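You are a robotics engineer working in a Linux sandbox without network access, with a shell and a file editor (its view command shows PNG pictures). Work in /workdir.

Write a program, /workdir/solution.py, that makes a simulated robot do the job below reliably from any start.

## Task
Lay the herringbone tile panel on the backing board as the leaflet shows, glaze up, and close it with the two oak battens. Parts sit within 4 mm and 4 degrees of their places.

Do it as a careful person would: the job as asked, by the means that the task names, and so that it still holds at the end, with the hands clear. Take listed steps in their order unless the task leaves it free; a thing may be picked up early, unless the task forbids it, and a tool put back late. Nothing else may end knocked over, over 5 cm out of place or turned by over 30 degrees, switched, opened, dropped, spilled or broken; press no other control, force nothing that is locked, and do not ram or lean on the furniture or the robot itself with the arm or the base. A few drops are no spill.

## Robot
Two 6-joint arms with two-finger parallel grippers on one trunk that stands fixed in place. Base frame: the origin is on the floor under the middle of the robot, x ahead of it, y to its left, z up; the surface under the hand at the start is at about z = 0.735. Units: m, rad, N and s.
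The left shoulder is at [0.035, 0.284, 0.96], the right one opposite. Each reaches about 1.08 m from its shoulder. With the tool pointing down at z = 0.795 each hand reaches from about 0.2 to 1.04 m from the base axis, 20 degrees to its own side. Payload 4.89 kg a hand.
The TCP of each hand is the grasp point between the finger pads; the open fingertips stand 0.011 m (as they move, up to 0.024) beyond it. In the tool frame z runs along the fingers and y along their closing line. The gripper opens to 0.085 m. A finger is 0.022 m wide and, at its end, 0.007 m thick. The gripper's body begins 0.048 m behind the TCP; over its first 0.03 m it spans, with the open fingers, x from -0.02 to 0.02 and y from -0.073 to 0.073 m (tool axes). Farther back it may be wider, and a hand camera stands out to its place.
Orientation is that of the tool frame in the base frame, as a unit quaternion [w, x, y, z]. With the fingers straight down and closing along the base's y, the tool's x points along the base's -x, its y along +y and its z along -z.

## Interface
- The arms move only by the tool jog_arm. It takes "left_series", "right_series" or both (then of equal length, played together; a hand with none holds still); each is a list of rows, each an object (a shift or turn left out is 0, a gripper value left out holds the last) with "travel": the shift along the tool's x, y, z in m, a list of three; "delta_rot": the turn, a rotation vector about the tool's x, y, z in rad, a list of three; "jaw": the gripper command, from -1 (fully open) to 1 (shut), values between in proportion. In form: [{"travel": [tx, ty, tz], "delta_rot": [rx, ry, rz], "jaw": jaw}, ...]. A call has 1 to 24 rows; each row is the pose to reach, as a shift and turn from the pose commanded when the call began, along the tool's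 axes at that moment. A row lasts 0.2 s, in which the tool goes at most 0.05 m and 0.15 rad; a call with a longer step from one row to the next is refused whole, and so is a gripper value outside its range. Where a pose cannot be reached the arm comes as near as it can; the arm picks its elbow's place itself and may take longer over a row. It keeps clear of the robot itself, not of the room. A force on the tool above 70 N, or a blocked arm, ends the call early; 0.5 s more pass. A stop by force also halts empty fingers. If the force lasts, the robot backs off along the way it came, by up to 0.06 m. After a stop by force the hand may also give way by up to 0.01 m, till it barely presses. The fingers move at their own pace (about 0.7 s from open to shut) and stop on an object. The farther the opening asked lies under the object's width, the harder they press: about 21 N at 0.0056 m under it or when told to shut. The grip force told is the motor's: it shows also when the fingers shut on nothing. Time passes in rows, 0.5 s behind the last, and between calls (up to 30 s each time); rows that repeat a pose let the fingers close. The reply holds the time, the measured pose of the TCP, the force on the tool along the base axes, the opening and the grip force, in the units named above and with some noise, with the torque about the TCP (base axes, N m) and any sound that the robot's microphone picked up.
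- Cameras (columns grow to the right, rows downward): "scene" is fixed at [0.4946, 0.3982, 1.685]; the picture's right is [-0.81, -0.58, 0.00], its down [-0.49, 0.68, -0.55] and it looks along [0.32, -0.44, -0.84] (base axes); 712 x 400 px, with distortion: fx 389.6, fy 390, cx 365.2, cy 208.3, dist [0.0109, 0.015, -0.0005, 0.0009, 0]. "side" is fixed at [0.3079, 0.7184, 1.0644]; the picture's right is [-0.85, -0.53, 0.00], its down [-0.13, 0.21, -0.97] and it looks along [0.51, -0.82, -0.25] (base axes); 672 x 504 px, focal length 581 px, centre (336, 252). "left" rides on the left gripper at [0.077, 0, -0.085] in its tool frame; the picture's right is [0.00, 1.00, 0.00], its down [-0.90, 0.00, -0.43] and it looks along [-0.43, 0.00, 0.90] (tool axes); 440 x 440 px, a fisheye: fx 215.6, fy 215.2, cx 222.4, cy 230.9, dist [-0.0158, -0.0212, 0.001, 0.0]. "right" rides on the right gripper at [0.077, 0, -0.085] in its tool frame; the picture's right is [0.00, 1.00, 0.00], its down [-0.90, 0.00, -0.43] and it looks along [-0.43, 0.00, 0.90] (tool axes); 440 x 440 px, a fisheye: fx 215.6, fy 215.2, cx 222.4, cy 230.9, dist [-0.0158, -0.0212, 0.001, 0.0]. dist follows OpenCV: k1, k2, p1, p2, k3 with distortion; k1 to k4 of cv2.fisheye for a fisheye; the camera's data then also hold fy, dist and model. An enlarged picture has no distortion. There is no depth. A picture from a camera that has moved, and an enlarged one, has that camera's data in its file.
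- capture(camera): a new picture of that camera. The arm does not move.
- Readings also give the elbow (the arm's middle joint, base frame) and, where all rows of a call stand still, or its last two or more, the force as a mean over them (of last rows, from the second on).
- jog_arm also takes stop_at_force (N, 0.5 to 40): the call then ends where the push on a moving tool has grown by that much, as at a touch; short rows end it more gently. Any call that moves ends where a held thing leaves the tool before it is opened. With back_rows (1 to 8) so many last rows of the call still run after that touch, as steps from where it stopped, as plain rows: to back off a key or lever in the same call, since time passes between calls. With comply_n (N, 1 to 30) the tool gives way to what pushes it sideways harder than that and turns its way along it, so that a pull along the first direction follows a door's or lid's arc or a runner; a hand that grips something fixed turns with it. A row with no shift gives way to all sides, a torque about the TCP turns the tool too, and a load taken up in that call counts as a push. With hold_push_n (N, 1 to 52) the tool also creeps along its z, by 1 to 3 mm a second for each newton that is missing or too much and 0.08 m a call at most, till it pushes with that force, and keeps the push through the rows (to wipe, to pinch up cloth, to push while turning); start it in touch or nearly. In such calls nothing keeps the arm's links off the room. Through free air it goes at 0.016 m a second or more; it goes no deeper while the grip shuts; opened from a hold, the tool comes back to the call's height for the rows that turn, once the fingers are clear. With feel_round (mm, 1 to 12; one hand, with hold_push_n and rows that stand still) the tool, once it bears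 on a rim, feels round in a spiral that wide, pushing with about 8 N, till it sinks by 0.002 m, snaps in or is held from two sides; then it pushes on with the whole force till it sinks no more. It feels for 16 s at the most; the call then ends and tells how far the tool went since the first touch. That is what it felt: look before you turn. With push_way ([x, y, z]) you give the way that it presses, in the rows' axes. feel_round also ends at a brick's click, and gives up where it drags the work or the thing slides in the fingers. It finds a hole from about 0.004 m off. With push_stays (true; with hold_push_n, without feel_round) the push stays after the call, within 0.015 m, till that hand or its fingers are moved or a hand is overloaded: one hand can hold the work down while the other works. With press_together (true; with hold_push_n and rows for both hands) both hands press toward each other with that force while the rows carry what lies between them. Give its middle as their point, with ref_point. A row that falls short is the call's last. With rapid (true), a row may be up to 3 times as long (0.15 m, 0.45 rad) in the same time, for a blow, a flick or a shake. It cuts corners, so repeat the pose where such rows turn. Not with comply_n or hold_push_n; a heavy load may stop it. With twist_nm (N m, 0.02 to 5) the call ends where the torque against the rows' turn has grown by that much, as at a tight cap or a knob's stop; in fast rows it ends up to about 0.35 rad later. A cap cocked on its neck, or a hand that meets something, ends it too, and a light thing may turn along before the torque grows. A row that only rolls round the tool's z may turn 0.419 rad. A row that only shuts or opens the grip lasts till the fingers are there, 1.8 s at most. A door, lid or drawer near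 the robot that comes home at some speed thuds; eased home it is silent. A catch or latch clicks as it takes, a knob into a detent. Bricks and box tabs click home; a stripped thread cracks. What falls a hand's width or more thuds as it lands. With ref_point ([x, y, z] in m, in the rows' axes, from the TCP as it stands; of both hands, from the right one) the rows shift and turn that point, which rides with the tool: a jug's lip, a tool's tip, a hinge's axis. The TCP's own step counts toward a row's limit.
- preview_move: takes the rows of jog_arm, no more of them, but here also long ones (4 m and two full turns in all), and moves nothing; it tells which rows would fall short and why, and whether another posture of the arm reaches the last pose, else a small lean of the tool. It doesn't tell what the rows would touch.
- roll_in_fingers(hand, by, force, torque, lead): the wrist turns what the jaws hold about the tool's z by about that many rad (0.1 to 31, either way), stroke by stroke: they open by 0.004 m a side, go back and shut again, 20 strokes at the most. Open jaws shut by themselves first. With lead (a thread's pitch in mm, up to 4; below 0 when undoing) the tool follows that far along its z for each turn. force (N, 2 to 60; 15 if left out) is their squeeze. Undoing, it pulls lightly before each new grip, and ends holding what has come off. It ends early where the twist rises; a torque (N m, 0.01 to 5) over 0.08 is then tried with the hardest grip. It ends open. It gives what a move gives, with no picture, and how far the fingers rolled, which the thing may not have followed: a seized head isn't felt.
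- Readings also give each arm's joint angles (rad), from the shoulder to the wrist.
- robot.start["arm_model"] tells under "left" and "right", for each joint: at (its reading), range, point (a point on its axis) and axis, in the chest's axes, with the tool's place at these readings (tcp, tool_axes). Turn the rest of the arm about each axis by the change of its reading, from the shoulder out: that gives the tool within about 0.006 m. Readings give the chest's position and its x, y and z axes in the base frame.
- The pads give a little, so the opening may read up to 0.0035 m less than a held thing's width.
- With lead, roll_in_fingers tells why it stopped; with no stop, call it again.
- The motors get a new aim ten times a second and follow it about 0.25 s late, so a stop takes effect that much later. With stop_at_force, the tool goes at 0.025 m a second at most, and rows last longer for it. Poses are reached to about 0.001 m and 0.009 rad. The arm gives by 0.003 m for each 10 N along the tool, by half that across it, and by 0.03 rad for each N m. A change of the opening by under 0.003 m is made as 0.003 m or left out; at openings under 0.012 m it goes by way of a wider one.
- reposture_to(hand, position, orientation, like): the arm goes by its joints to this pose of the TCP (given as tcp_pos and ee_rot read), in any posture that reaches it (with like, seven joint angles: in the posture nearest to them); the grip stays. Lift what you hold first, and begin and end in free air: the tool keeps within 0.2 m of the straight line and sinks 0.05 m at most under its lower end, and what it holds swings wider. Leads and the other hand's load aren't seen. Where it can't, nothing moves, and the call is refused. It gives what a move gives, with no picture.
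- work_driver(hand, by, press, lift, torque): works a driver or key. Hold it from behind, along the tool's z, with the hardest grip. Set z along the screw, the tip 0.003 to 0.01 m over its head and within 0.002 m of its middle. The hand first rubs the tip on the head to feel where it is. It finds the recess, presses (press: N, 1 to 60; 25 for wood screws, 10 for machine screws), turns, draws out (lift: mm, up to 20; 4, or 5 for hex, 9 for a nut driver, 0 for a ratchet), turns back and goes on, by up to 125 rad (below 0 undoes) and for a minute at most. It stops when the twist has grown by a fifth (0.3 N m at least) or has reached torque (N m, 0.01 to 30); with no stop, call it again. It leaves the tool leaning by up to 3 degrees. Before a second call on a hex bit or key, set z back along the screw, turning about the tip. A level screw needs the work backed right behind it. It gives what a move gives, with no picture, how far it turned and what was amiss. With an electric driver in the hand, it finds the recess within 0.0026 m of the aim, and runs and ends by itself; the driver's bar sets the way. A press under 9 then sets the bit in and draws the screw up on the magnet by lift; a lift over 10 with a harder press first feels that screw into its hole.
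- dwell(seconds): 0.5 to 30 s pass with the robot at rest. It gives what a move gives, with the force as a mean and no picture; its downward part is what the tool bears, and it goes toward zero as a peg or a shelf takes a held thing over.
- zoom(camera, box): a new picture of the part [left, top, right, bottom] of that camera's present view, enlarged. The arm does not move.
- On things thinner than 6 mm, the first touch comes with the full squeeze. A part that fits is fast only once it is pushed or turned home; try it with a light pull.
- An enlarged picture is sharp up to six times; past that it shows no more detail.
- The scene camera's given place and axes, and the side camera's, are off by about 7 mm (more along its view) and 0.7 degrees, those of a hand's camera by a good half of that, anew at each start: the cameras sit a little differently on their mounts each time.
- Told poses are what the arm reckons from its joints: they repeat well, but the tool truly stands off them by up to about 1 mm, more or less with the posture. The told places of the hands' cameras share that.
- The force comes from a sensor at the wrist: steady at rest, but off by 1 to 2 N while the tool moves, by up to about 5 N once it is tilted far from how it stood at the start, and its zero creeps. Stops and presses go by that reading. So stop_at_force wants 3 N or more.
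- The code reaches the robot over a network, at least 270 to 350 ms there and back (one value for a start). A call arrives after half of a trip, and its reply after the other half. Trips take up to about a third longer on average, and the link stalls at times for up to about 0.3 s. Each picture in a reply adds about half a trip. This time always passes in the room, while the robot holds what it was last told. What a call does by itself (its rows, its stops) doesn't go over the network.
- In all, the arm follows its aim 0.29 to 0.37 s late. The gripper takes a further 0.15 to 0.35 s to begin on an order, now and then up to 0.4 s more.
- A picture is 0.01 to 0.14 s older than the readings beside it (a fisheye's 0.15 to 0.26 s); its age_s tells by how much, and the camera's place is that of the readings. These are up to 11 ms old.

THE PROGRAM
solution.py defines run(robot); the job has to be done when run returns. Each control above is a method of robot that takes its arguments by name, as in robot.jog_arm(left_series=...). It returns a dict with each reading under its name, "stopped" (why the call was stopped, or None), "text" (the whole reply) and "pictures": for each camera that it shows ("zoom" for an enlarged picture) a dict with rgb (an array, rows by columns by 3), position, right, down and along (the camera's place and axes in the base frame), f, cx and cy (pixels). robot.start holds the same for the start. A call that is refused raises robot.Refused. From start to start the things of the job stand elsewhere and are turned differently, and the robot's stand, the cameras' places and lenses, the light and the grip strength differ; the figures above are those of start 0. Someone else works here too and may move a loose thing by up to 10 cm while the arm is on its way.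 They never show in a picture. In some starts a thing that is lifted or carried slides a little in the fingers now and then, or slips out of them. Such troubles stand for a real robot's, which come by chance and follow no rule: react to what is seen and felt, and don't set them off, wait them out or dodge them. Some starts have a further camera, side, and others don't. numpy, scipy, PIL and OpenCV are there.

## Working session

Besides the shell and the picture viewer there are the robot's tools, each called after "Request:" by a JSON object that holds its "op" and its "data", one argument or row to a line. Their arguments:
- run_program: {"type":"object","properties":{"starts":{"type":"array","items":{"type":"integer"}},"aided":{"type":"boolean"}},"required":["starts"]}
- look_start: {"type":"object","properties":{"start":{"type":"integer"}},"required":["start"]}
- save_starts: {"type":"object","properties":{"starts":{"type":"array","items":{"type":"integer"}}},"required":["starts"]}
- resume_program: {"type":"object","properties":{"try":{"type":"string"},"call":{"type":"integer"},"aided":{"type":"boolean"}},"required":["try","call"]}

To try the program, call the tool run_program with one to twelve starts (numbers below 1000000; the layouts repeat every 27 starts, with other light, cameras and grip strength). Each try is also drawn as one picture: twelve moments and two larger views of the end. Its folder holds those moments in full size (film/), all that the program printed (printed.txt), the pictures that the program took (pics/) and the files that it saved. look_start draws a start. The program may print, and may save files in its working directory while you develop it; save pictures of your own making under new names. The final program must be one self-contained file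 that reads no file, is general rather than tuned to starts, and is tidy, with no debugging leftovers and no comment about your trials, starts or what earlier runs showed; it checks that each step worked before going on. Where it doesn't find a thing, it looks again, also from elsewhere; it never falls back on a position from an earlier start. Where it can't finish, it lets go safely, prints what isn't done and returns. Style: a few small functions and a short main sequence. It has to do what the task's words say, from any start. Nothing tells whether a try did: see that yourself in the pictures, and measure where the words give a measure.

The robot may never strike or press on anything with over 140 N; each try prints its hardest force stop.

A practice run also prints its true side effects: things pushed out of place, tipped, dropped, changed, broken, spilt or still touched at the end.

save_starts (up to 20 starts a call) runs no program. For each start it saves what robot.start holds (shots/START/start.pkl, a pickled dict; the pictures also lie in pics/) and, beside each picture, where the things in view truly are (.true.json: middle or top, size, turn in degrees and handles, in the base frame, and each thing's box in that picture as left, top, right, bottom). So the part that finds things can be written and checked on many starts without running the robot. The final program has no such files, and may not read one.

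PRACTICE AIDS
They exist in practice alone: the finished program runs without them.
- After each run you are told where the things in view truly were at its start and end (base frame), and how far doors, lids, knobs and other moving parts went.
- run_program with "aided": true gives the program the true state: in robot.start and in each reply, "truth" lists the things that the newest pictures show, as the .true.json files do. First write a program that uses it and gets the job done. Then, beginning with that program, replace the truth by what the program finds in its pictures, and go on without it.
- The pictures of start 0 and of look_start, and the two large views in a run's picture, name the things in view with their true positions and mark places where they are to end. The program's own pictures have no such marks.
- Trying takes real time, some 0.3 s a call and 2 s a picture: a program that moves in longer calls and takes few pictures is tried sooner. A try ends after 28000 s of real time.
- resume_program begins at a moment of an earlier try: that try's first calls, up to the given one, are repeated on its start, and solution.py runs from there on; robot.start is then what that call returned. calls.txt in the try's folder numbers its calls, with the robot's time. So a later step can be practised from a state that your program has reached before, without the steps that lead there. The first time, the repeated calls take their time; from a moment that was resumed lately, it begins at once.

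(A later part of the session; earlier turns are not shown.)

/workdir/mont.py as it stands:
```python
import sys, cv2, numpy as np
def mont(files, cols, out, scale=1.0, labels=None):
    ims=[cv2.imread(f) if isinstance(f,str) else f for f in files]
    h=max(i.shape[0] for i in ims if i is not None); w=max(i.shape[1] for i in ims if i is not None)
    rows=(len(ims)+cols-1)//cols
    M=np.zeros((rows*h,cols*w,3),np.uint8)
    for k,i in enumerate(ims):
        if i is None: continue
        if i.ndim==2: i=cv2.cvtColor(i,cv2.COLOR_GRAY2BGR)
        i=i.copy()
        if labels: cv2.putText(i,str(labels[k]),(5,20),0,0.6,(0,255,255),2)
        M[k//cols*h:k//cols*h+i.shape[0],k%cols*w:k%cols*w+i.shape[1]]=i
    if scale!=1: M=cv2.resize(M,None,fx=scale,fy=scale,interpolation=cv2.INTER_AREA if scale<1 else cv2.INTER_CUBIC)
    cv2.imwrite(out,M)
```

Request:
{"op": "run_program", "data": {
  "starts": [0]
}}

```text
start 0: the program ran to its end; ended at 60 s after 37 calls; force stops 0; side effects: none; picture: runs/006_start0/film.png
truly, at the start (base frame, m): long cream tile middle [0.819, 0.122, 0.744], turned 1.0 degrees; long cream tile middle [0.661, -0.32, 0.744], turned 0.0 degrees; long cream tile middle [0.678, 0.196, 0.744], turned 4.0 degrees; long green tile middle [0.697, -0.387, 0.744], turned -5.0 degrees; long green tile middle [0.683, 0.267, 0.744], turned -3.0 degrees; long green tile middle [0.665, -0.494, 0.744], turned 21.0 degrees; long green tile middle [0.982, 0.219, 0.744], turned -69.0 degrees; short cream tile middle [0.822, -0.303, 0.744], turned 1.0 degrees; short cream tile middle [0.633, 0.108, 0.744], turned -81.0 degrees; short green tile middle [0.825, -0.418, 0.744], turned -10.0 degrees; short green tile middle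 [0.819, 0.256, 0.744], turned -23.0 degrees; square cream tile middle [1.086, -0.371, 0.744], turned -100.0 degrees; square cream tile middle [0.926, -0.433, 0.744], turned -105.0 degrees; square cream tile middle [0.898, -0.338, 0.744], turned -94.0 degrees; square cream tile middle [0.878, 0.184, 0.744], turned 4.0 degrees; square green tile middle [0.976, -0.343, 0.744], turned 71.0 degrees
truly, at the end (base frame, m): long cream tile middle [0.819, 0.122, 0.744], turned 1.0 degrees; long cream tile middle [0.661, -0.32, 0.744], turned 0.0 degrees; long cream tile middle [0.678, 0.196, 0.744], turned 4.0 degrees; long green tile middle [0.697, -0.387, 0.744], turned -5.0 degrees; long green tile middle [0.683, 0.267, 0.744], turned -3.0 degrees; long green tile middle [0.665, -0.494, 0.744], turned 21.0 degrees; long green tile middle [0.982, 0.219, 0.744], turned -69.0 degrees; short cream tile middle [0.822, -0.303, 0.744], turned 1.0 degrees; short cream tile middle [0.633, 0.108, 0.744], turned -81.0 degrees; short green tile middle [0.825, -0.418, 0.744], turned -10.0 degrees; short green tile middle [0.819, 0.256, 0.744], turned -23.0 degrees; square cream tile middle [1.086, -0.371, 0.744], turned -100.0 degrees; square cream tile middle [0.926, -0.433, 0.744], turned -105.0 degrees; square cream tile middle [0.898, -0.338, 0.744], turned -94.0 degrees; square cream tile middle [0.878, 0.184, 0.744], turned 4.0 degrees; square green tile middle [0.976, -0.343, 0.744], turned 71.0 degrees
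.14   1.569  0.319] None []
left t 15.4 err [0. 0. 0.] [0. 0. 0.] gap 0.0167 f [-0.1 -0.1  0.4] q [-0.237  0.096  0.     2.044  2.14   1.569  0.319] None []
left t 16.8 err [0. 0. 0.] [0. 0. 0.] gap 0.026 f [0.  0.  0.4] q [-0.237  0.096  0.     2.044  2.14   1.569  0.319] None []
left t 18.3 err [0. 0. 0.] [0. 0. 0.] gap 0.034 f [-0.1  0.   0.3] q [-0.237  0.096  0.     2.044  2.14   1.569  0.319] None []
left t 19.9 err [0. 0. 0.] [0. 0. 0.] gap 0.0431 f [-0.3 -0.1  0.2] q [-0.237  0.096  0.     2.044  2.14   1.569  0.319] None []
left t 21.3 err [0. 0. 0.] [0. 0. 0.] gap 0.0511 f [-0.1 -0.1  0.5] q [-0.237  0.096  0.     2.044  2.14   1.569  0.319] None []
left t 22.9 err [0. 0. 0.] [0. 0. 0.] gap 0.06 f [-0.2 -0.2  0.2] q [-0.237  0.096  0.     2.044  2.14   1.569  0.319] None []
left t 24.4 err [0. 0. 0.] [0. 0. 0.] gap 0.068 f [ 0.2 -0.3  0.5] q [-0.237  0.096  0.     2.044  2.14   1.569  0.319] None []
left t 25.8 err [0. 0. 0.] [0. 0. 0.] gap 0.0771 f [-0.2  0.   0.3] q [-0.237  0.096  0.     2.044  2.14   1.569  0.319] None []
left t 27.8 err [0. 0. 0.] [0. 0. 0.] gap 0.0851 f [ 0.  -0.2  0.6] q [-0.237  0.096  0.     2.044  2.14   1.569  0.319] None []
left t 30.5 err [-0.4 -0.2 -0.2] [-0.004  0.004 -0.002] gap 0.0851 f [-0.5  0.3  0. ] q [0.091 0.634 0.    1.145 1.775 1.567 0.089] None []
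left t 33.6 err [0.  0.4 0.3] [ 0.002 -0.004  0.   ] gap 0.0851 f [-0.1  0.2 -0.3] q [0.077 1.175 0.    0.143 1.321 1.573 0.077] None []
left t 37.5 err [ 0.  -0.3  1.2] [ 0.0042 -0.0014 -0.0008] gap 0.0851 f [-0.3 -0.2  0.7] q [ 0.096  0.56   0.     1.26   1.822  1.576 -1.475] None []
left t 41.4 err [ 0.  -0.7 -1.3] [-0.004 -0.004  0.002] gap 0.0851 f [ 0.2 -0.3 -0.2] q [-0.305  0.134  0.     1.803  1.939  1.567 -0.304] None []
right t 43.8 err [ 0.5 -0.5  0. ] [0.002 0.002 0.   ] gap 0.0851 f [-0.4  0.4 -0.3] q [-0.133  0.571  0.     1.248  1.815  1.569 -0.133] None []
right t 46.7 err [-0.4  1.  -0.1] [0.    0.002 0.   ] gap 0.0851 f [0.  0.  0.5] q [-0.108  1.009  0.     0.469  1.478  1.571 -0.108] None []
right t 50.7 err [-0.1 -0.9 -0.5] [-0.0042 -0.0014 -0.002 ] gap 0.0851 f [-0.3  0.2  0.4] q [-0.136  0.496  0.     1.367  1.866  1.576 -1.705] None []
right t 54.7 err [ 0.2  0.5 -0.2] [ 0.002 -0.006  0.004] gap 0.0851 f [-0.6  0.3 -0.2] q [-0.307  0.133  0.     1.805  1.943  1.566 -0.311] None []
right t 58.6 err [ 0.9 -1.  -0.9] [ 0.004  0.004 -0.006] gap 0.0851 f [-0.5 -0.2  0. ] q [0.213 0.778 0.    0.899 1.674 1.566 0.218] None []
48.76291346549988
```

```bash
cd /workdir; d=$(ls -d runs/* | tail -1); cat $d/printed.txt; ls $d/pics/*.png; python3 -c "
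from mont import *
import glob
f=sorted(glob.glob('$d/pics/*.png'))[4:]
mont(f[:4],2,'v/a.png'); mont(f[4:],4,'v/b.png')"
```

```text
left t 2.5 err [-0.4  0.   0. ] [ 0.001   0.0018 -0.0033] gap 0.0851 f [ 0.2 -0.5 -0.1] q [-0.236  0.098  0.     2.042  2.136  1.571 -1.239] None []
left t 7.1 err [-0.1 -0.1  0.3] [ 0.0005 -0.0019  0.005 ] gap 0.042 f [-0.2 -0.3  0.4] q [-0.237  0.096  0.     2.044  2.14   1.569  0.319] None []
left t 10.7 err [0. 0. 0.] [0. 0. 0.] gap 0.0 f [-0.1  0.1  0.6] q [-0.237  0.096  0.     2.044  2.14   1.569  0.319] None []
left t 13.9 err [0. 0. 0.] [0. 0. 0.] gap 0.008 f [-0.2 -0.1  0.5] q [-0.237  0.096  0.     2.044  2.14   1.569  0.319] None []
left t 15.4 err [0. 0. 0.] [0. 0. 0.] gap 0.0167 f [-0.1 -0.1  0.4] q [-0.237  0.096  0.     2.044  2.14   1.569  0.319] None []
left t 16.8 err [0. 0. 0.] [0. 0. 0.] gap 0.026 f [0.  0.  0.4] q [-0.237  0.096  0.     2.044  2.14   1.569  0.319] None []
left t 18.3 err [0. 0. 0.] [0. 0. 0.] gap 0.034 f [-0.1  0.   0.3] q [-0.237  0.096  0.     2.044  2.14   1.569  0.319] None []
left t 19.9 err [0. 0. 0.] [0. 0. 0.] gap 0.0431 f [-0.3 -0.1  0.2] q [-0.237  0.096  0.     2.044  2.14   1.569  0.319] None []
left t 21.3 err [0. 0. 0.] [0. 0. 0.] gap 0.0511 f [-0.1 -0.1  0.5] q [-0.237  0.096  0.     2.044  2.14   1.569  0.319] None []
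left t 22.9 err [0. 0. 0.] [0. 0. 0.] gap 0.06 f [-0.2 -0.2  0.2] q [-0.237  0.096  0.     2.044  2.14   1.569  0.319] None []
left t 24.4 err [0. 0. 0.] [0. 0. 0.] gap 0.068 f [ 0.2 -0.3  0.5] q [-0.237  0.096  0.     2.044  2.14   1.569  0.319] None []
left t 25.8 err [0. 0. 0.] [0. 0. 0.] gap 0.0771 f [-0.2  0.   0.3] q [-0.237  0.096  0.     2.044  2.14   1.569  0.319] None []
left t 27.8 err [0. 0. 0.] [0. 0. 0.] gap 0.0851 f [ 0.  -0.2  0.6] q [-0.237  0.096  0.     2.044  2.14   1.569  0.319] None []
left t 30.5 err [-0.4 -0.2 -0.2] [-0.004  0.004 -0.002] gap 0.0851 f [-0.5  0.3  0. ] q [0.091 0.634 0.    1.145 1.775 1.567 0.089] None []
left t 33.6 err [0.  0.4 0.3] [ 0.002 -0.004  0.   ] gap 0.0851 f [-0.1  0.2 -0.3] q [0.077 1.175 0.    0.143 1.321 1.573 0.077] None []
left t 37.5 err [ 0.  -0.3  1.2] [ 0.0042 -0.0014 -0.0008] gap 0.0851 f [-0.3 -0.2  0.7] q [ 0.096  0.56   0.     1.26   1.822  1.576 -1.475] None []
left t 41.4 err [ 0.  -0.7 -1.3] [-0.004 -0.004  0.002] gap 0.0851 f [ 0.2 -0.3 -0.2] q [-0.305  0.134  0.     1.803  1.939  1.567 -0.304] None []
right t 43.8 err [ 0.5 -0.5  0. ] [0.002 0.002 0.   ] gap 0.0851 f [-0.4  0.4 -0.3] q [-0.133  0.571  0.     1.248  1.815  1.569 -0.133] None []
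right t 46.7 err [-0.4  1.  -0.1] [0.    0.002 0.   ] gap 0.0851 f [0.  0.  0.5] q [-0.108  1.009  0.     0.469  1.478  1.571 -0.108] None []
right t 50.7 err [-0.1 -0.9 -0.5] [-0.0042 -0.0014 -0.002 ] gap 0.0851 f [-0.3  0.2  0.4] q [-0.136  0.496  0.     1.367  1.866  1.576 -1.705] None []
right t 54.7 err [ 0.2  0.5 -0.2] [ 0.002 -0.006  0.004] gap 0.0851 f [-0.6  0.3 -0.2] q [-0.307  0.133  0.     1.805  1.943  1.566 -0.311] None []
right t 58.6 err [ 0.9 -1.  -0.9] [ 0.004  0.004 -0.006] gap 0.0851 f [-0.5 -0.2  0. ] q [0.213 0.778 0.    0.899 1.674 1.566 0.218] None []
48.76291346549988
runs/006_start0/pics/000_left.png
runs/006_start0/pics/000_right.png
runs/006_start0/pics/000_scene.png
runs/006_start0/pics/000_side.png
runs/006_start0/pics/002_side.png
runs/006_start0/pics/005_side.png
runs/006_start0/pics/006_zoom.png
runs/006_start0/pics/008_zoom.png
runs/006_start0/pics/009_left.png
runs/006_start0/pics/024_left.png
runs/006_start0/pics/026_zoom.png
runs/006_start0/pics/028_left.png
runs/006_start0/pics/031_left.png
runs/006_start0/pics/035_right.png
runs/006_start0/pics/036_zoom.png
runs/006_start0/pics/038_right.png
runs/006_start0/pics/041_right.png
runs/006_start0/pics/045_right.png
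runs/006_start0/pics/046_zoom.png
```

View /workdir/v/a.png

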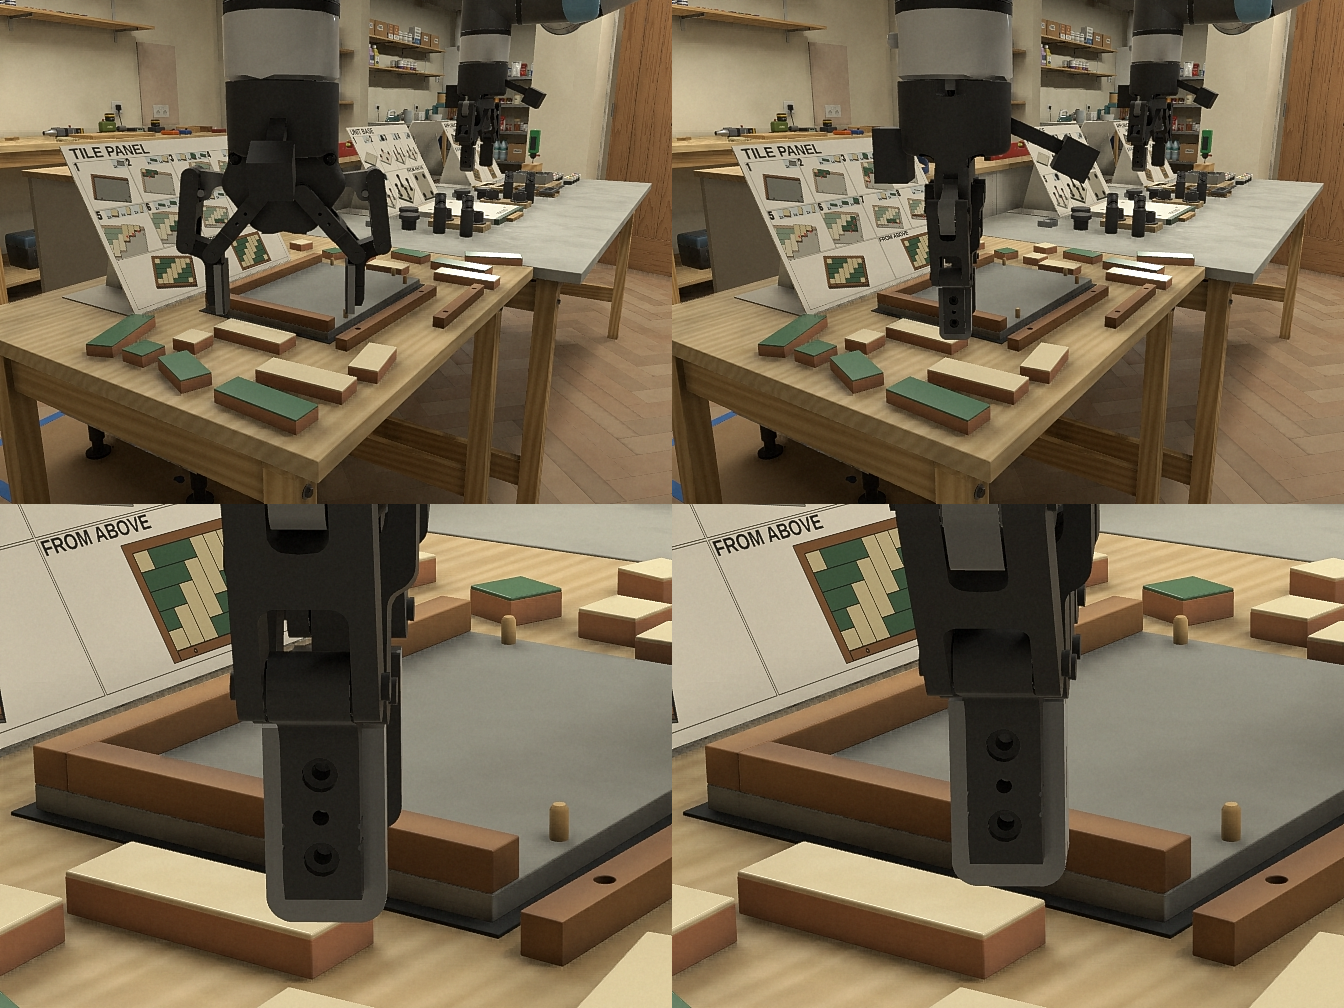

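View /workdir/v/b.png

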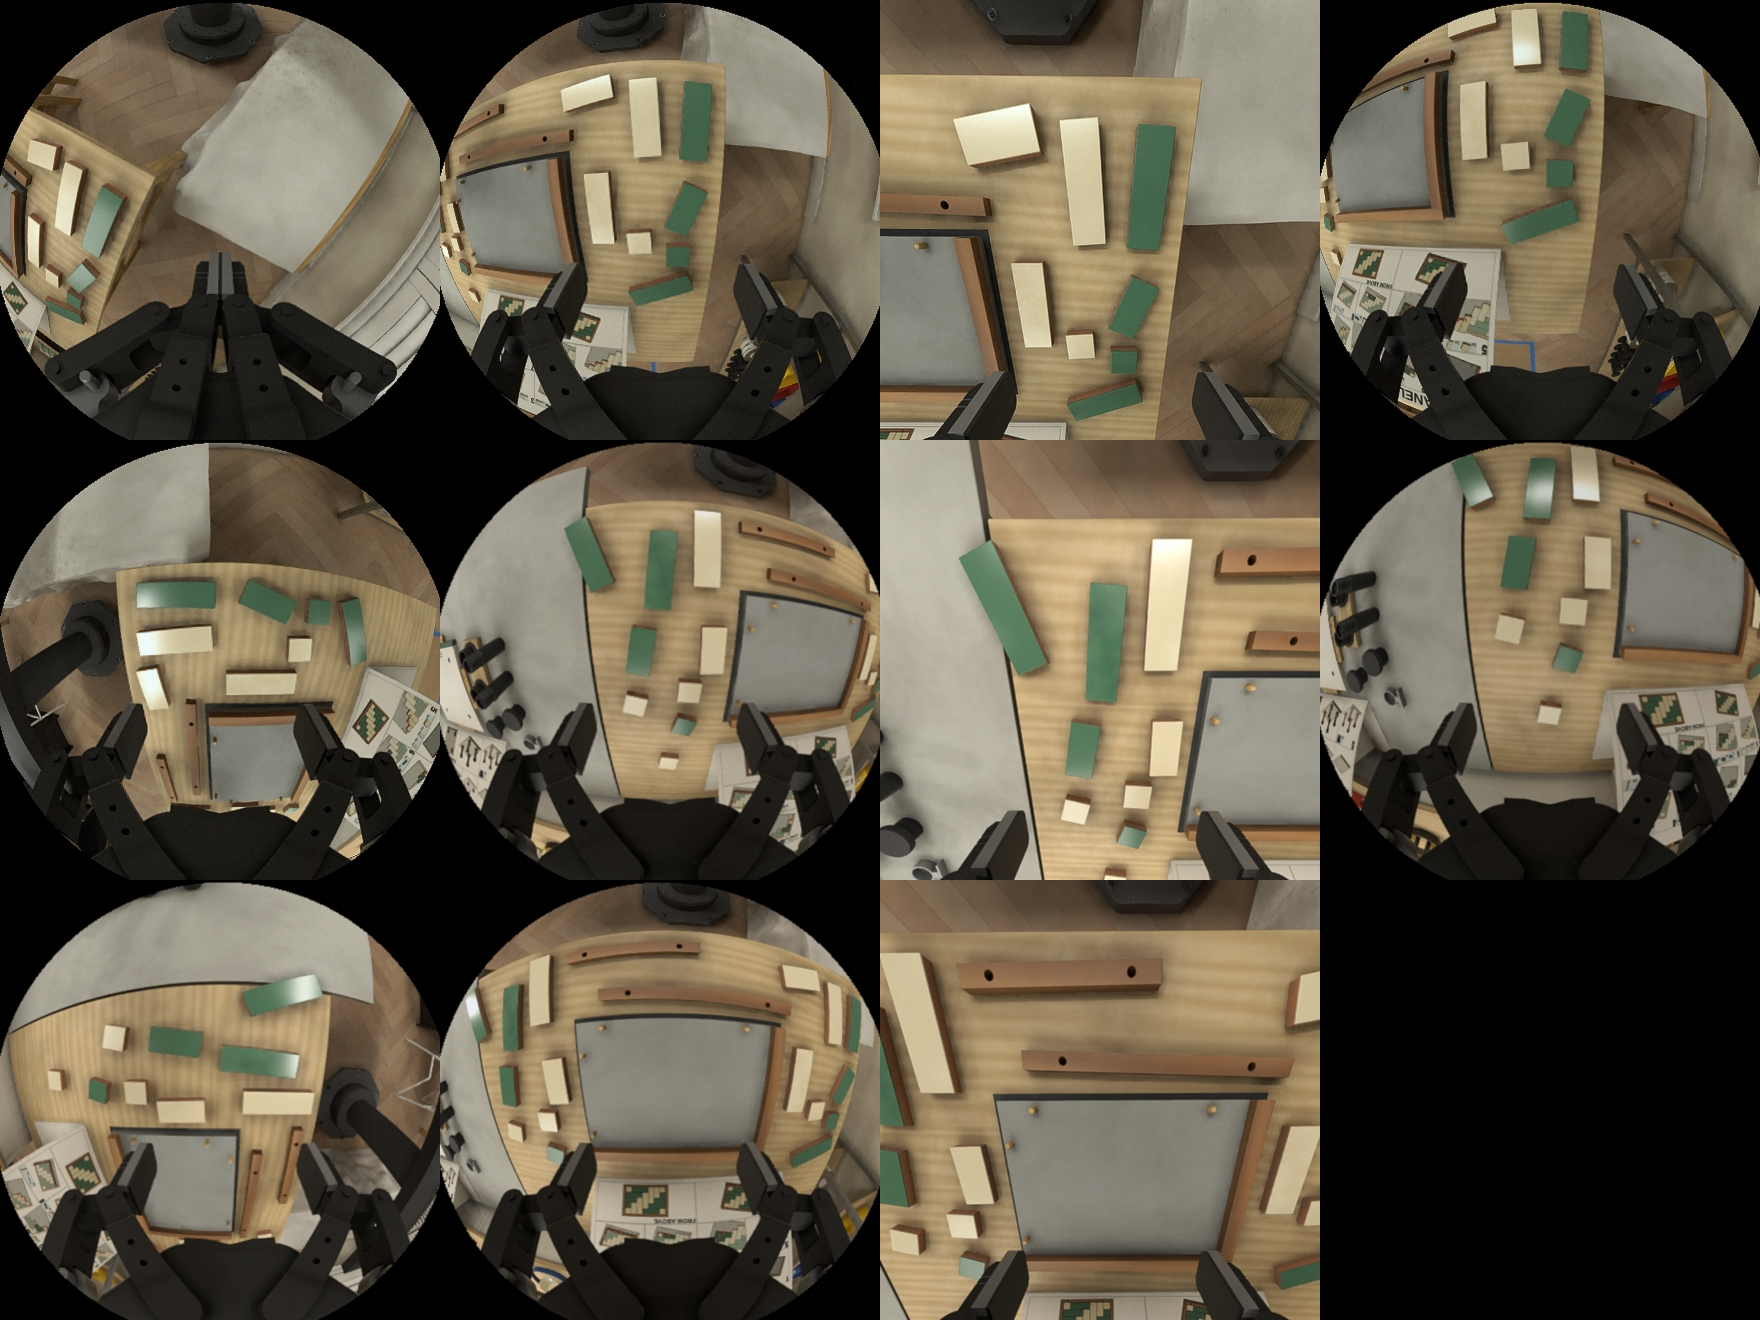

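```bash
cd /workdir; cat runs/006_start0/calls.txt | tr '\n' ';'
```

```text
1 2.5 s jog_arm;2 2.9 s capture;3 7.1 s jog_arm;4 7.5 s capture;5 8.0 s zoom;6 10.7 s jog_arm;7 11.0 s zoom;8 11.5 s capture;9 13.9 s jog_arm;10 15.4 s jog_arm;11 16.8 s jog_arm;12 18.3 s jog_arm;13 19.9 s jog_arm;14 21.3 s jog_arm;15 22.9 s jog_arm;16 24.4 s jog_arm;17 25.8 s jog_arm;18 27.8 s jog_arm;19 30.5 s jog_arm;20 30.9 s capture;21 31.4 s zoom;22 33.6 s jog_arm;23 34.0 s capture;24 37.5 s jog_arm;25 37.9 s capture;26 41.4 s jog_arm;27 43.8 s jog_arm;28 44.2 s capture;29 44.7 s zoom;30 46.7 s jog_arm;31 47.1 s capture;32 50.7 s jog_arm;33 51.1 s capture;34 54.7 s jog_arm;35 58.6 s jog_arm;36 58.9 s capture;37 59.5 s zoom;
```

```bash
cd /workdir; cat > lib0.py <<'EOF'
import numpy as np, time, pickle
from scipy.spatial.transform import Rotation as Rot
DOWN=np.diag([-1.,1,-1])
def rv(v): return Rot.from_rotvec(v).as_matrix()
def ori(a): return rv([a[1],a[2],0])@rv([0,0,a[0]])@DOWN
def jaw(g): return float(np.clip(1-2*g/0.085,-1,1))
class Hand:
    def __init__(s,robot,side):
        s.robot,s.side=robot,side; s.read(robot.start); s.cp,s.cR=s.p,s.R; s.a=np.zeros(3)
    def read(s,r):
        s.r=r; s.p=np.array(r[s.side+'_tcp_pos']); w,x,y,z=r[s.side+'_ee_rot']; s.R=Rot.from_quat([x,y,z,w]).as_matrix()
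        s.gap=r[s.side+'_finger_gap']; s.q=np.array(r[s.side+'_joint angles']); s.f=np.array(r[s.side+'_wrist_force'])
    def go(s,p=None,a=None,gap=None,step=0.04,hold=0,tag='',**o):
        p0,a0=s.cp,s.a
        p=p0 if p is None else np.array(p,float); a=a0 if a is None else np.array(a,float)
        n=max(1,int(np.ceil(max(np.linalg.norm(p-p0)/step,(abs(a-a0)[0]+np.linalg.norm((a-a0)[1:]))/0.14))))
        ks=list(range(1,n+1))+[n]*hold
        while ks:
            c,ks=ks[:24],ks[24:]
            P=[(p0+(p-p0)*k/n,ori(a0+(a-a0)*k/n)) for k in c]
            rows=[{'travel':list(s.cR.T@(x-s.cp)),'delta_rot':list(Rot.from_matrix(s.cR.T@R).as_rotvec())} for x,R in P]
            if gap is not None: rows[0]['jaw']=jaw(gap)
            r=s.robot.jog_arm(**{s.side+'_series':rows},**o); s.read(r)
            s.cp,s.cR=P[-1]; s.a=a
            if r['stopped'] or 'hold_push_n' in o: s.cp=s.p; break
        print(tag,s.side,'t',r['clock'],'p',s.p,'err',np.round((s.p-p)*1000,1),np.round(Rot.from_matrix(s.R@ori(a).T).as_rotvec(),3),'gap',s.gap,r[s.side+'_gripper_force'],'f',s.f,'q3',s.q[3],r['stopped'],[k+':'+str(v) for k,v in r.items() if not k.startswith(('left_','right_','chest','text','truth','pictures','stopped','clock','right joints allow','left joints allow'))])
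        return r
def project(c,P):
    d=np.array(P)-c['position']; x,y,z=d@c['right'],d@c['down'],d@c['along']
    return np.array([c['cx']+c['f']*x/z,c['cy']+c['f']*y/z])
EOF
cat > e1.py <<'EOF'
def run(robot):
    L,H=Hand(robot,'left'),Hand(robot,'right')
    def tru(p):
        T=robot.capture(camera='scene')['truth']; t=min(T,key=lambda t:np.hypot(*(np.array(t['centre'][:2])-p[:2]))); print('   truth',t); return t
    L.go([0.55,0.45,1.0])
    H.go([0.82,-0.15,0.85],gap=0)
    for d in (0.0005,0.0005,0.0005,0.0005,-0.0005,-0.0005,-0.0005,-0.0005,0.003,-0.003): H.go(H.cp+[0,d,0],tag='small')
    H.go([0.82,-0.15,0.785])
    H.go([0.82,-0.15,0.76],stop_at_force=4,step=0.003,tag='touch board')
    r=robot.dwell(seconds=1); H.read(r); print(H.p,H.f)
    H.go(H.cp+[0,0,0.02],tag='up')
    H.go(gap=0.039,hold=2)
    H.go([0.82,-0.15,0.76],stop_at_force=4,step=0.003,tag='touch board 39')
    H.go(H.cp+[0,0,0.03],tag='up')
    H.go(gap=0.085,hold=2)
    H.go([0.82,-0.15,0.75],stop_at_force=4,step=0.005,tag='touch board 85')
    H.go([0.82,-0.15,0.83],gap=0)
    H.go([0.75,-0.46,0.83]); H.go([0.75,-0.46,0.77])
    H.go([0.75,-0.46,0.745],stop_at_force=4,step=0.003,tag='touch table')
    H.go([0.75,-0.46,0.85])
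    # drag the far tile
    th=np.radians(38); a=[0.05,0,-th]; R=ori(a)
    off=R@[0.011,0,0.024]
    tip=np.array([1.080,-0.371,0.753])
    H.go(tip-off+[-0.02,0,0.04],a); H.go(tip-off+[0,0,0.008])
    H.go(tip-off+[0,0,-0.008],stop_at_force=5,step=0.002,tag='touch tile')
    robot.zoom(camera='scene',box=[300,70,440,170])
    H.go(H.cp+[0,0,-0.001],tag='press')
    H.go(H.cp+[-0.06,-0.02,0],step=0.006,tag='drag'); tru(H.p)
    H.go(H.cp+[-0.04,-0.03,0],step=0.006,tag='drag'); tru(H.p+off)
    H.go(H.cp+[0,0,0.06])
    # grip long cream
    H.go([0.661,-0.32,0.83],[0,0,0],gap=0.052); robot.capture(camera='right')
    H.go([0.661,-0.32,0.760],step=0.02)
    H.go(gap=0,tag='grip'); H.go(H.cp+[0,0,0.05]); robot.capture(camera='right'); robot.zoom(camera='right',box=[130,130,310,310])
    H.go([0.82,-0.15,0.81]); robot.capture(camera='right'); tru(H.p)
    H.go([0.82,-0.15,0.785]); H.go([0.82,-0.15,0.76],stop_at_force=4,step=0.003,tag='set down'); tru(H.p)
    H.go(gap=0.044,tag='open'); H.go(H.cp+[0,0,0.03]); tru(H.p)
    H.go(H.cp+[0,0,0.06],gap=0.085); robot.zoom(camera='right',box=[150,80,300,230]); robot.capture(camera='right')
    robot.zoom(camera='side',box=[300,240,412,324])
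EOF
cat lib0.py e1.py > solution.py
```

```text
(no output)
```

Request:
{"op": "run_program", "data": {
  "starts": [0],
  "aided": true
}}

```text
start 0: the program ran to its end; ended at 85 s after 56 calls; force stops 0; side effects: none; picture: runs/007_start0/film.png
truly, at the start (base frame, m): long cream tile middle [0.819, 0.122, 0.744], turned 1.0 degrees; long cream tile middle [0.661, -0.32, 0.744], turned 0.0 degrees; long cream tile middle [0.678, 0.196, 0.744], turned 4.0 degrees; long green tile middle [0.697, -0.387, 0.744], turned -5.0 degrees; long green tile middle [0.683, 0.267, 0.744], turned -3.0 degrees; long green tile middle [0.665, -0.494, 0.744], turned 21.0 degrees; long green tile middle [0.982, 0.219, 0.744], turned -69.0 degrees; short cream tile middle [0.822, -0.303, 0.744], turned 1.0 degrees; short cream tile middle [0.633, 0.108, 0.744], turned -81.0 degrees; short green tile middle [0.825, -0.418, 0.744], turned -10.0 degrees; short green tile middle [0.819, 0.256, 0.744], turned -23.0 degrees; square cream tile middle [1.086, -0.371, 0.744], turned -100.0 degrees; square cream tile middle [0.926, -0.433, 0.744], turned -105.0 degrees; square cream tile middle [0.898, -0.338, 0.744], turned -94.0 degrees; square cream tile middle [0.878, 0.184, 0.744], turned 4.0 degrees; square green tile middle [0.976, -0.343, 0.744], turned 71.0 degrees
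truly, at the end (base frame, m): long cream tile middle [0.819, 0.122, 0.744], turned 1.0 degrees; long cream tile middle [0.821, -0.149, 0.758], turned 0.0 degrees; long cream tile middle [0.678, 0.196, 0.744], turned 4.0 degrees; long green tile middle [0.697, -0.387, 0.744], turned -5.0 degrees; long green tile middle [0.683, 0.267, 0.744], turned -3.0 degrees; long green tile middle [0.665, -0.494, 0.744], turned 21.0 degrees; long green tile middle [0.982, 0.219, 0.744], turned -69.0 degrees; short cream tile middle [0.822, -0.303, 0.744], turned 1.0 degrees; short cream tile middle [0.633, 0.108, 0.744], turned -81.0 degrees; short green tile middle [0.825, -0.418, 0.744], turned -10.0 degrees; short green tile middle [0.819, 0.256, 0.744], turned -23.0 degrees; square cream tile middle [0.986, -0.421, 0.744], turned -100.0 degrees; square cream tile middle [0.926, -0.433, 0.744], turned -105.0 degrees; square cream tile middle [0.898, -0.338, 0.744], turned -94.0 degrees; square cream tile middle [0.878, 0.184, 0.744], turned 4.0 degrees; square green tile middle [0.976, -0.343, 0.744], turned 71.0 degrees
 'size': [0.039, 0.039, 0.018], 'yaw': -100.0, 'tilt': 0, 'foot_top_z': [0.735, 0.753]}
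drag right t 58.6 p [ 0.9741 -0.4206  0.7788] err [-0.1  0.3  0.7] [ 0.002 -0.003  0.001] gap 0.0 16.9 f [1.1 3.9 1. ] q3 1.196 None []
   truth {'name': 'square cream tile', 'centre': [0.986, -0.421, 0.744], 'size': [0.039, 0.039, 0.018], 'yaw': -100.0, 'tilt': 0, 'foot_top_z': [0.735, 0.753]}
 right t 60.6 p [ 0.9736 -0.4209  0.8372] err [-0.6  0.  -0.9] [-0.     0.001  0.001] gap 0.0 16.8 f [-0.3  2.1 -2.1] q3 1.204 None []
 right t 63.3 p [ 0.6606 -0.3197  0.8294] err [-0.4  0.3 -0.6] [-0.002 -0.002  0.002] gap 0.0524 0.0 f [ 0.2  0.1 -0.6] q3 1.808 None []
 right t 65.7 p [ 0.6609 -0.3194  0.7589] err [-0.1  0.6 -1.1] [0.    0.002 0.002] gap 0.0524 0.1 f [ 0.  -0.2  0. ] q3 1.838 None []
grip right t 68.1 p [ 0.6609 -0.3194  0.7593] err [-0.1  0.6 -0.7] [0.    0.    0.002] gap 0.0391 20.8 f [-0.3 -0.2  0.1] q3 1.838 None []
 right t 69.5 p [ 0.6607 -0.3195  0.8091] err [-0.3  0.5 -0.9] [0.    0.002 0.002] gap 0.0391 20.6 f [ 0.  -0.4 -2.4] q3 1.817 None []
 right t 72.7 p [ 0.8204 -0.149   0.8096] err [ 0.4  1.  -0.4] [-0.002  0.002  0.002] gap 0.0391 20.8 f [-0.3  0.1 -2. ] q3 1.075 None []
   truth {'name': 'long cream tile', 'centre': [0.82, -0.15, 0.794], 'size': [0.119, 0.039, 0.018], 'yaw': 0.0, 'tilt': 0, 'foot_top_z': [0.785, 0.803]}
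 right t 74.9 p [ 0.8201 -0.1493  0.7849] err [ 0.1  0.7 -0.1] [0.    0.    0.002] gap 0.0391 20.4 f [-0.1  0.1 -1.7] q3 1.089 None []
set down right t 77.1 p [ 0.8202 -0.1494  0.7733] err [ 0.2  0.6 13.3] [0.    0.    0.002] gap 0.0391 20.5 f [-1.2 -0.2  2.5] q3 1.093 stopped in row 7 (right hand): the force on the tool changed by as much as was asked; the commanded pose now lies on the row's line, as far along as the tool got []
   truth {'name': 'long cream tile', 'centre': [0.821, -0.149, 0.758], 'size': [0.119, 0.039, 0.018], 'yaw': 0.0, 'tilt': 0, 'foot_top_z': [0.749, 0.767]}
open right t 79.2 p [ 0.8202 -0.1494  0.7733] err [0. 0. 0.] [0.    0.    0.002] gap 0.0441 0.0 f [-0.3 -0.1 -0.1] q3 1.094 None []
 right t 80.4 p [ 0.8199 -0.1499  0.8028] err [-0.3 -0.5 -0.5] [0.    0.    0.002] gap 0.0441 0.1 f [ 0.   0.1 -0.8] q3 1.082 None []
   truth {'name': 'long cream tile', 'centre': [0.821, -0.149, 0.758], 'size': [0.119, 0.039, 0.018], 'yaw': 0.0, 'tilt': 0, 'foot_top_z': [0.749, 0.767]}
 right t 83.1 p [ 0.8198 -0.1496  0.8633] err [-0.4 -0.2  0. ] [0.    0.002 0.002] gap 0.0851 0.0 f [-0.1  0.2 -0.2] q3 1.033 None []
```

```bash
cd /workdir; d=$(ls -d runs/* | tail -1); head -34 $d/printed.txt; python3 -c "
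from mont import *
import glob
f=[x for x in sorted(glob.glob('$d/pics/*.png'))[4:] if 'scene' not in x]; print(f)
mont(f,3,'v/a.png',0.9)"
```

```text
 left t 2.2 p [0.5492 0.4502 1.0005] err [-0.8  0.2  0.5] [-0.004  0.     0.   ] gap 0.0851 0.1 f [-0.2 -0.7  0.3] q3 1.927 None []
 right t 4.6 p [ 0.8202 -0.1495  0.8506] err [0.2 0.5 0.6] [ 0.004  0.002 -0.002] gap 0.0 16.7 f [-0.5  0.4 -0.1] q3 1.044 None []
small right t 5.8 p [ 0.82   -0.1503  0.8498] err [ 0.  -0.8 -0.2] [ 0.006  0.    -0.002] gap 0.0 16.7 f [-0.1  0.5  0.4] q3 1.049 None []
small right t 6.9 p [ 0.8202 -0.1487  0.85  ] err [0.2 0.3 0. ] [ 0.006  0.    -0.002] gap 0.0 17.1 f [-0.2  0.4  0.3] q3 1.045 None []
small right t 8.1 p [ 0.8202 -0.1487  0.85  ] err [ 0.2 -0.2  0. ] [ 0.006  0.    -0.002] gap 0.0 17.0 f [0.  0.2 0.4] q3 1.045 None []
small right t 9.2 p [ 0.8202 -0.1487  0.8499] err [ 0.2 -0.7 -0.1] [ 0.006  0.    -0.002] gap 0.0 16.9 f [-0.1  0.3  0.2] q3 1.045 None []
small right t 10.4 p [ 0.8202 -0.1487  0.85  ] err [ 0.2 -0.2  0. ] [ 0.006  0.    -0.002] gap 0.0 17.1 f [-0.3  0.3  0.4] q3 1.045 None []
small right t 11.6 p [ 0.8202 -0.1487  0.85  ] err [0.2 0.3 0. ] [ 0.006  0.    -0.002] gap 0.0 17.4 f [-0.5  0.5  0.2] q3 1.045 None []
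small right t 12.8 p [ 0.82   -0.1503  0.8496] err [ 0.  -0.8 -0.4] [ 0.006  0.    -0.002] gap 0.0 17.0 f [0.  0.3 0. ] q3 1.049 None []
small right t 13.9 p [ 0.8201 -0.1503  0.8497] err [ 0.1 -0.3 -0.3] [ 0.006  0.    -0.002] gap 0.0 16.9 f [0.  0.5 0.4] q3 1.049 None []
small right t 15.1 p [ 0.8204 -0.1474  0.8499] err [ 0.4 -0.4 -0.1] [ 0.004  0.    -0.002] gap 0.0 17.1 f [ 0.1  0.  -0.3] q3 1.042 None []
small right t 16.3 p [ 0.82   -0.1503  0.8496] err [ 0.  -0.3 -0.4] [ 0.006  0.    -0.002] gap 0.0 16.6 f [-0.1  0.2 -0.3] q3 1.049 None []
 right t 17.6 p [ 0.8196 -0.1502  0.785 ] err [-0.4 -0.2  0. ] [ 0.006  0.002 -0.002] gap 0.0 17.0 f [-0.6  0.2 -0.5] q3 1.093 None []
touch board right t 19.9 p [ 0.8198 -0.1501  0.7729] err [-0.2 -0.1 12.9] [ 0.004  0.    -0.002] gap 0.0 16.9 f [-0.4  0.1  1.1] q3 1.098 stopped in row 7 (right hand): the force on the tool changed by as much as was asked; the commanded pose now lies on the row's line, as far along as the tool got []
[ 0.8199 -0.1501  0.7729] [-0.2  0.   0.5]
up right t 23.0 p [ 0.8203 -0.1503  0.7933] err [ 0.5 -0.2  0.4] [ 0.006  0.    -0.002] gap 0.0 16.9 f [-0.4  0.  -0.2] q3 1.089 None []
 right t 25.3 p [ 0.8204 -0.1503  0.7933] err [ 0.6 -0.2  0.4] [ 0.006  0.    -0.002] gap 0.0388 0.0 f [-0.2  0.2 -0.3] q3 1.089 None []
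touch board 39 right t 28.1 p [ 0.8203 -0.1502  0.7719] err [ 0.3 -0.2 11.9] [ 0.004  0.    -0.002] gap 0.0388 0.1 f [-0.5  0.5  0.8] q3 1.096 stopped in row 10 (right hand): the force on the tool changed by as much as was asked; the commanded pose now lies on the row's line, as far along as the tool got []
up right t 29.3 p [ 0.8205 -0.1503  0.8019] err [ 0.2 -0.1 -0. ] [ 0.006  0.    -0.002] gap 0.0388 0.2 f [ 0.4  0.1 -0.6] q3 1.084 None []
 right t 31.5 p [ 0.8205 -0.1501  0.8021] err [0.2 0.1 0.2] [ 0.006  0.    -0.002] gap 0.0851 0.1 f [ 0.   0.2 -1. ] q3 1.082 None []
touch board 85 right t 34.6 p [ 0.8207 -0.1503  0.7602] err [ 0.7 -0.3 10.2] [ 0.004  0.    -0.002] gap 0.0851 0.0 f [-0.9  0.5  1.3] q3 1.1 stopped in row 11 (right hand): the force on the tool changed by as much as was asked; the commanded pose now lies on the row's line, as far along as the tool got []
 right t 36.5 p [ 0.8192 -0.1497  0.83  ] err [-0.8  0.3  0. ] [ 0.     0.    -0.002] gap 0.0 16.8 f [ 0.  -0.3 -0.3] q3 1.065 None []
 right t 39.1 p [ 0.7492 -0.4593  0.8302] err [-0.8  0.7  0.2] [ 0.004 -0.002 -0.002] gap 0.0 17.0 f [ 0.1  0.6 -0.1] q3 1.538 None []
 right t 40.5 p [ 0.7494 -0.4596  0.7703] err [-0.6  0.4  0.3] [ 0.     0.    -0.002] gap 0.0 18.0 f [-0.3 -0.1  0.4] q3 1.564 None []
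touch table right t 42.5 p [ 0.7492 -0.4594  0.7592] err [-0.8  0.6 14.2] [ 0.     0.    -0.002] gap 0.0 16.8 f [-0.5  0.3  1.4] q3 1.567 stopped in row 6 (right hand): the force on the tool changed by as much as was asked; the commanded pose now lies on the row's line, as far along as the tool got []
 right t 44.1 p [ 0.7498 -0.4602  0.8498] err [-0.2 -0.2 -0.2] [ 0.     0.    -0.002] gap 0.0 16.8 f [-0.2 -0.3 -0.8] q3 1.52 None []
 right t 46.8 p [ 1.0535 -0.3706  0.8189] err [-0.4 -0.1  0.2] [-0.006  0.003  0.001] gap 0.0 16.8 f [-0.1  2.2 -1.6] q3 0.773 None []
 right t 47.9 p [ 1.0742 -0.3706  0.7879] err [ 0.3 -0.1  1.2] [-0.     0.001  0.001] gap 0.0 17.2 f [-0.7  1.8 -1.5] q3 0.614 None []
touch tile right t 50.4 p [ 1.0742 -0.3709  0.7791] err [ 0.3 -0.4  8.4] [ 0.    -0.001  0.001] gap 0.0 16.4 f [-0.5  2.2  0.1] q3 0.614 stopped in row 8 (right hand): the force on the tool changed by as much as was asked; the commanded pose now lies on the row's line, as far along as the tool got []
press right t 52.1 p [ 1.0742 -0.3708  0.779 ] err [0.  0.1 0.9] [ 0.    -0.001  0.001] gap 0.0 16.7 f [-0.4  2.3  1. ] q3 0.614 None []
drag right t 55.3 p [ 1.0139 -0.3908  0.7789] err [-0.3  0.1  0.8] [ 0.001 -0.003 -0.001] gap 0.0 17.3 f [1.5 3.6 1.4] q3 1.002 None []
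   truth {'name': 'square cream tile', 'centre': [1.026, -0.391, 0.744], 'size': [0.039, 0.039, 0.018], 'yaw': -100.0, 'tilt': 0, 'foot_top_z': [0.735, 0.753]}
drag right t 58.6 p [ 0.9741 -0.4206  0.7788] err [-0.1  0.3  0.7] [ 0.002 -0.003  0.001] gap 0.0 16.9 f [1.1 3.9 1. ] q3 1.196 None []
   truth {'name': 'square cream tile', 'centre': [0.986, -0.421, 0.744], 'size': [0.039, 0.039, 0.018], 'yaw': -100.0, 'tilt': 0, 'foot_top_z': [0.735, 0.753]}
['runs/007_start0/pics/038_zoom.png', 'runs/007_start0/pics/047_right.png', 'runs/007_start0/pics/052_right.png', 'runs/007_start0/pics/053_zoom.png', 'runs/007_start0/pics/056_right.png', 'runs/007_start0/pics/065_zoom.png', 'runs/007_start0/pics/066_right.png', 'runs/007_start0/pics/067_zoom.png']
```

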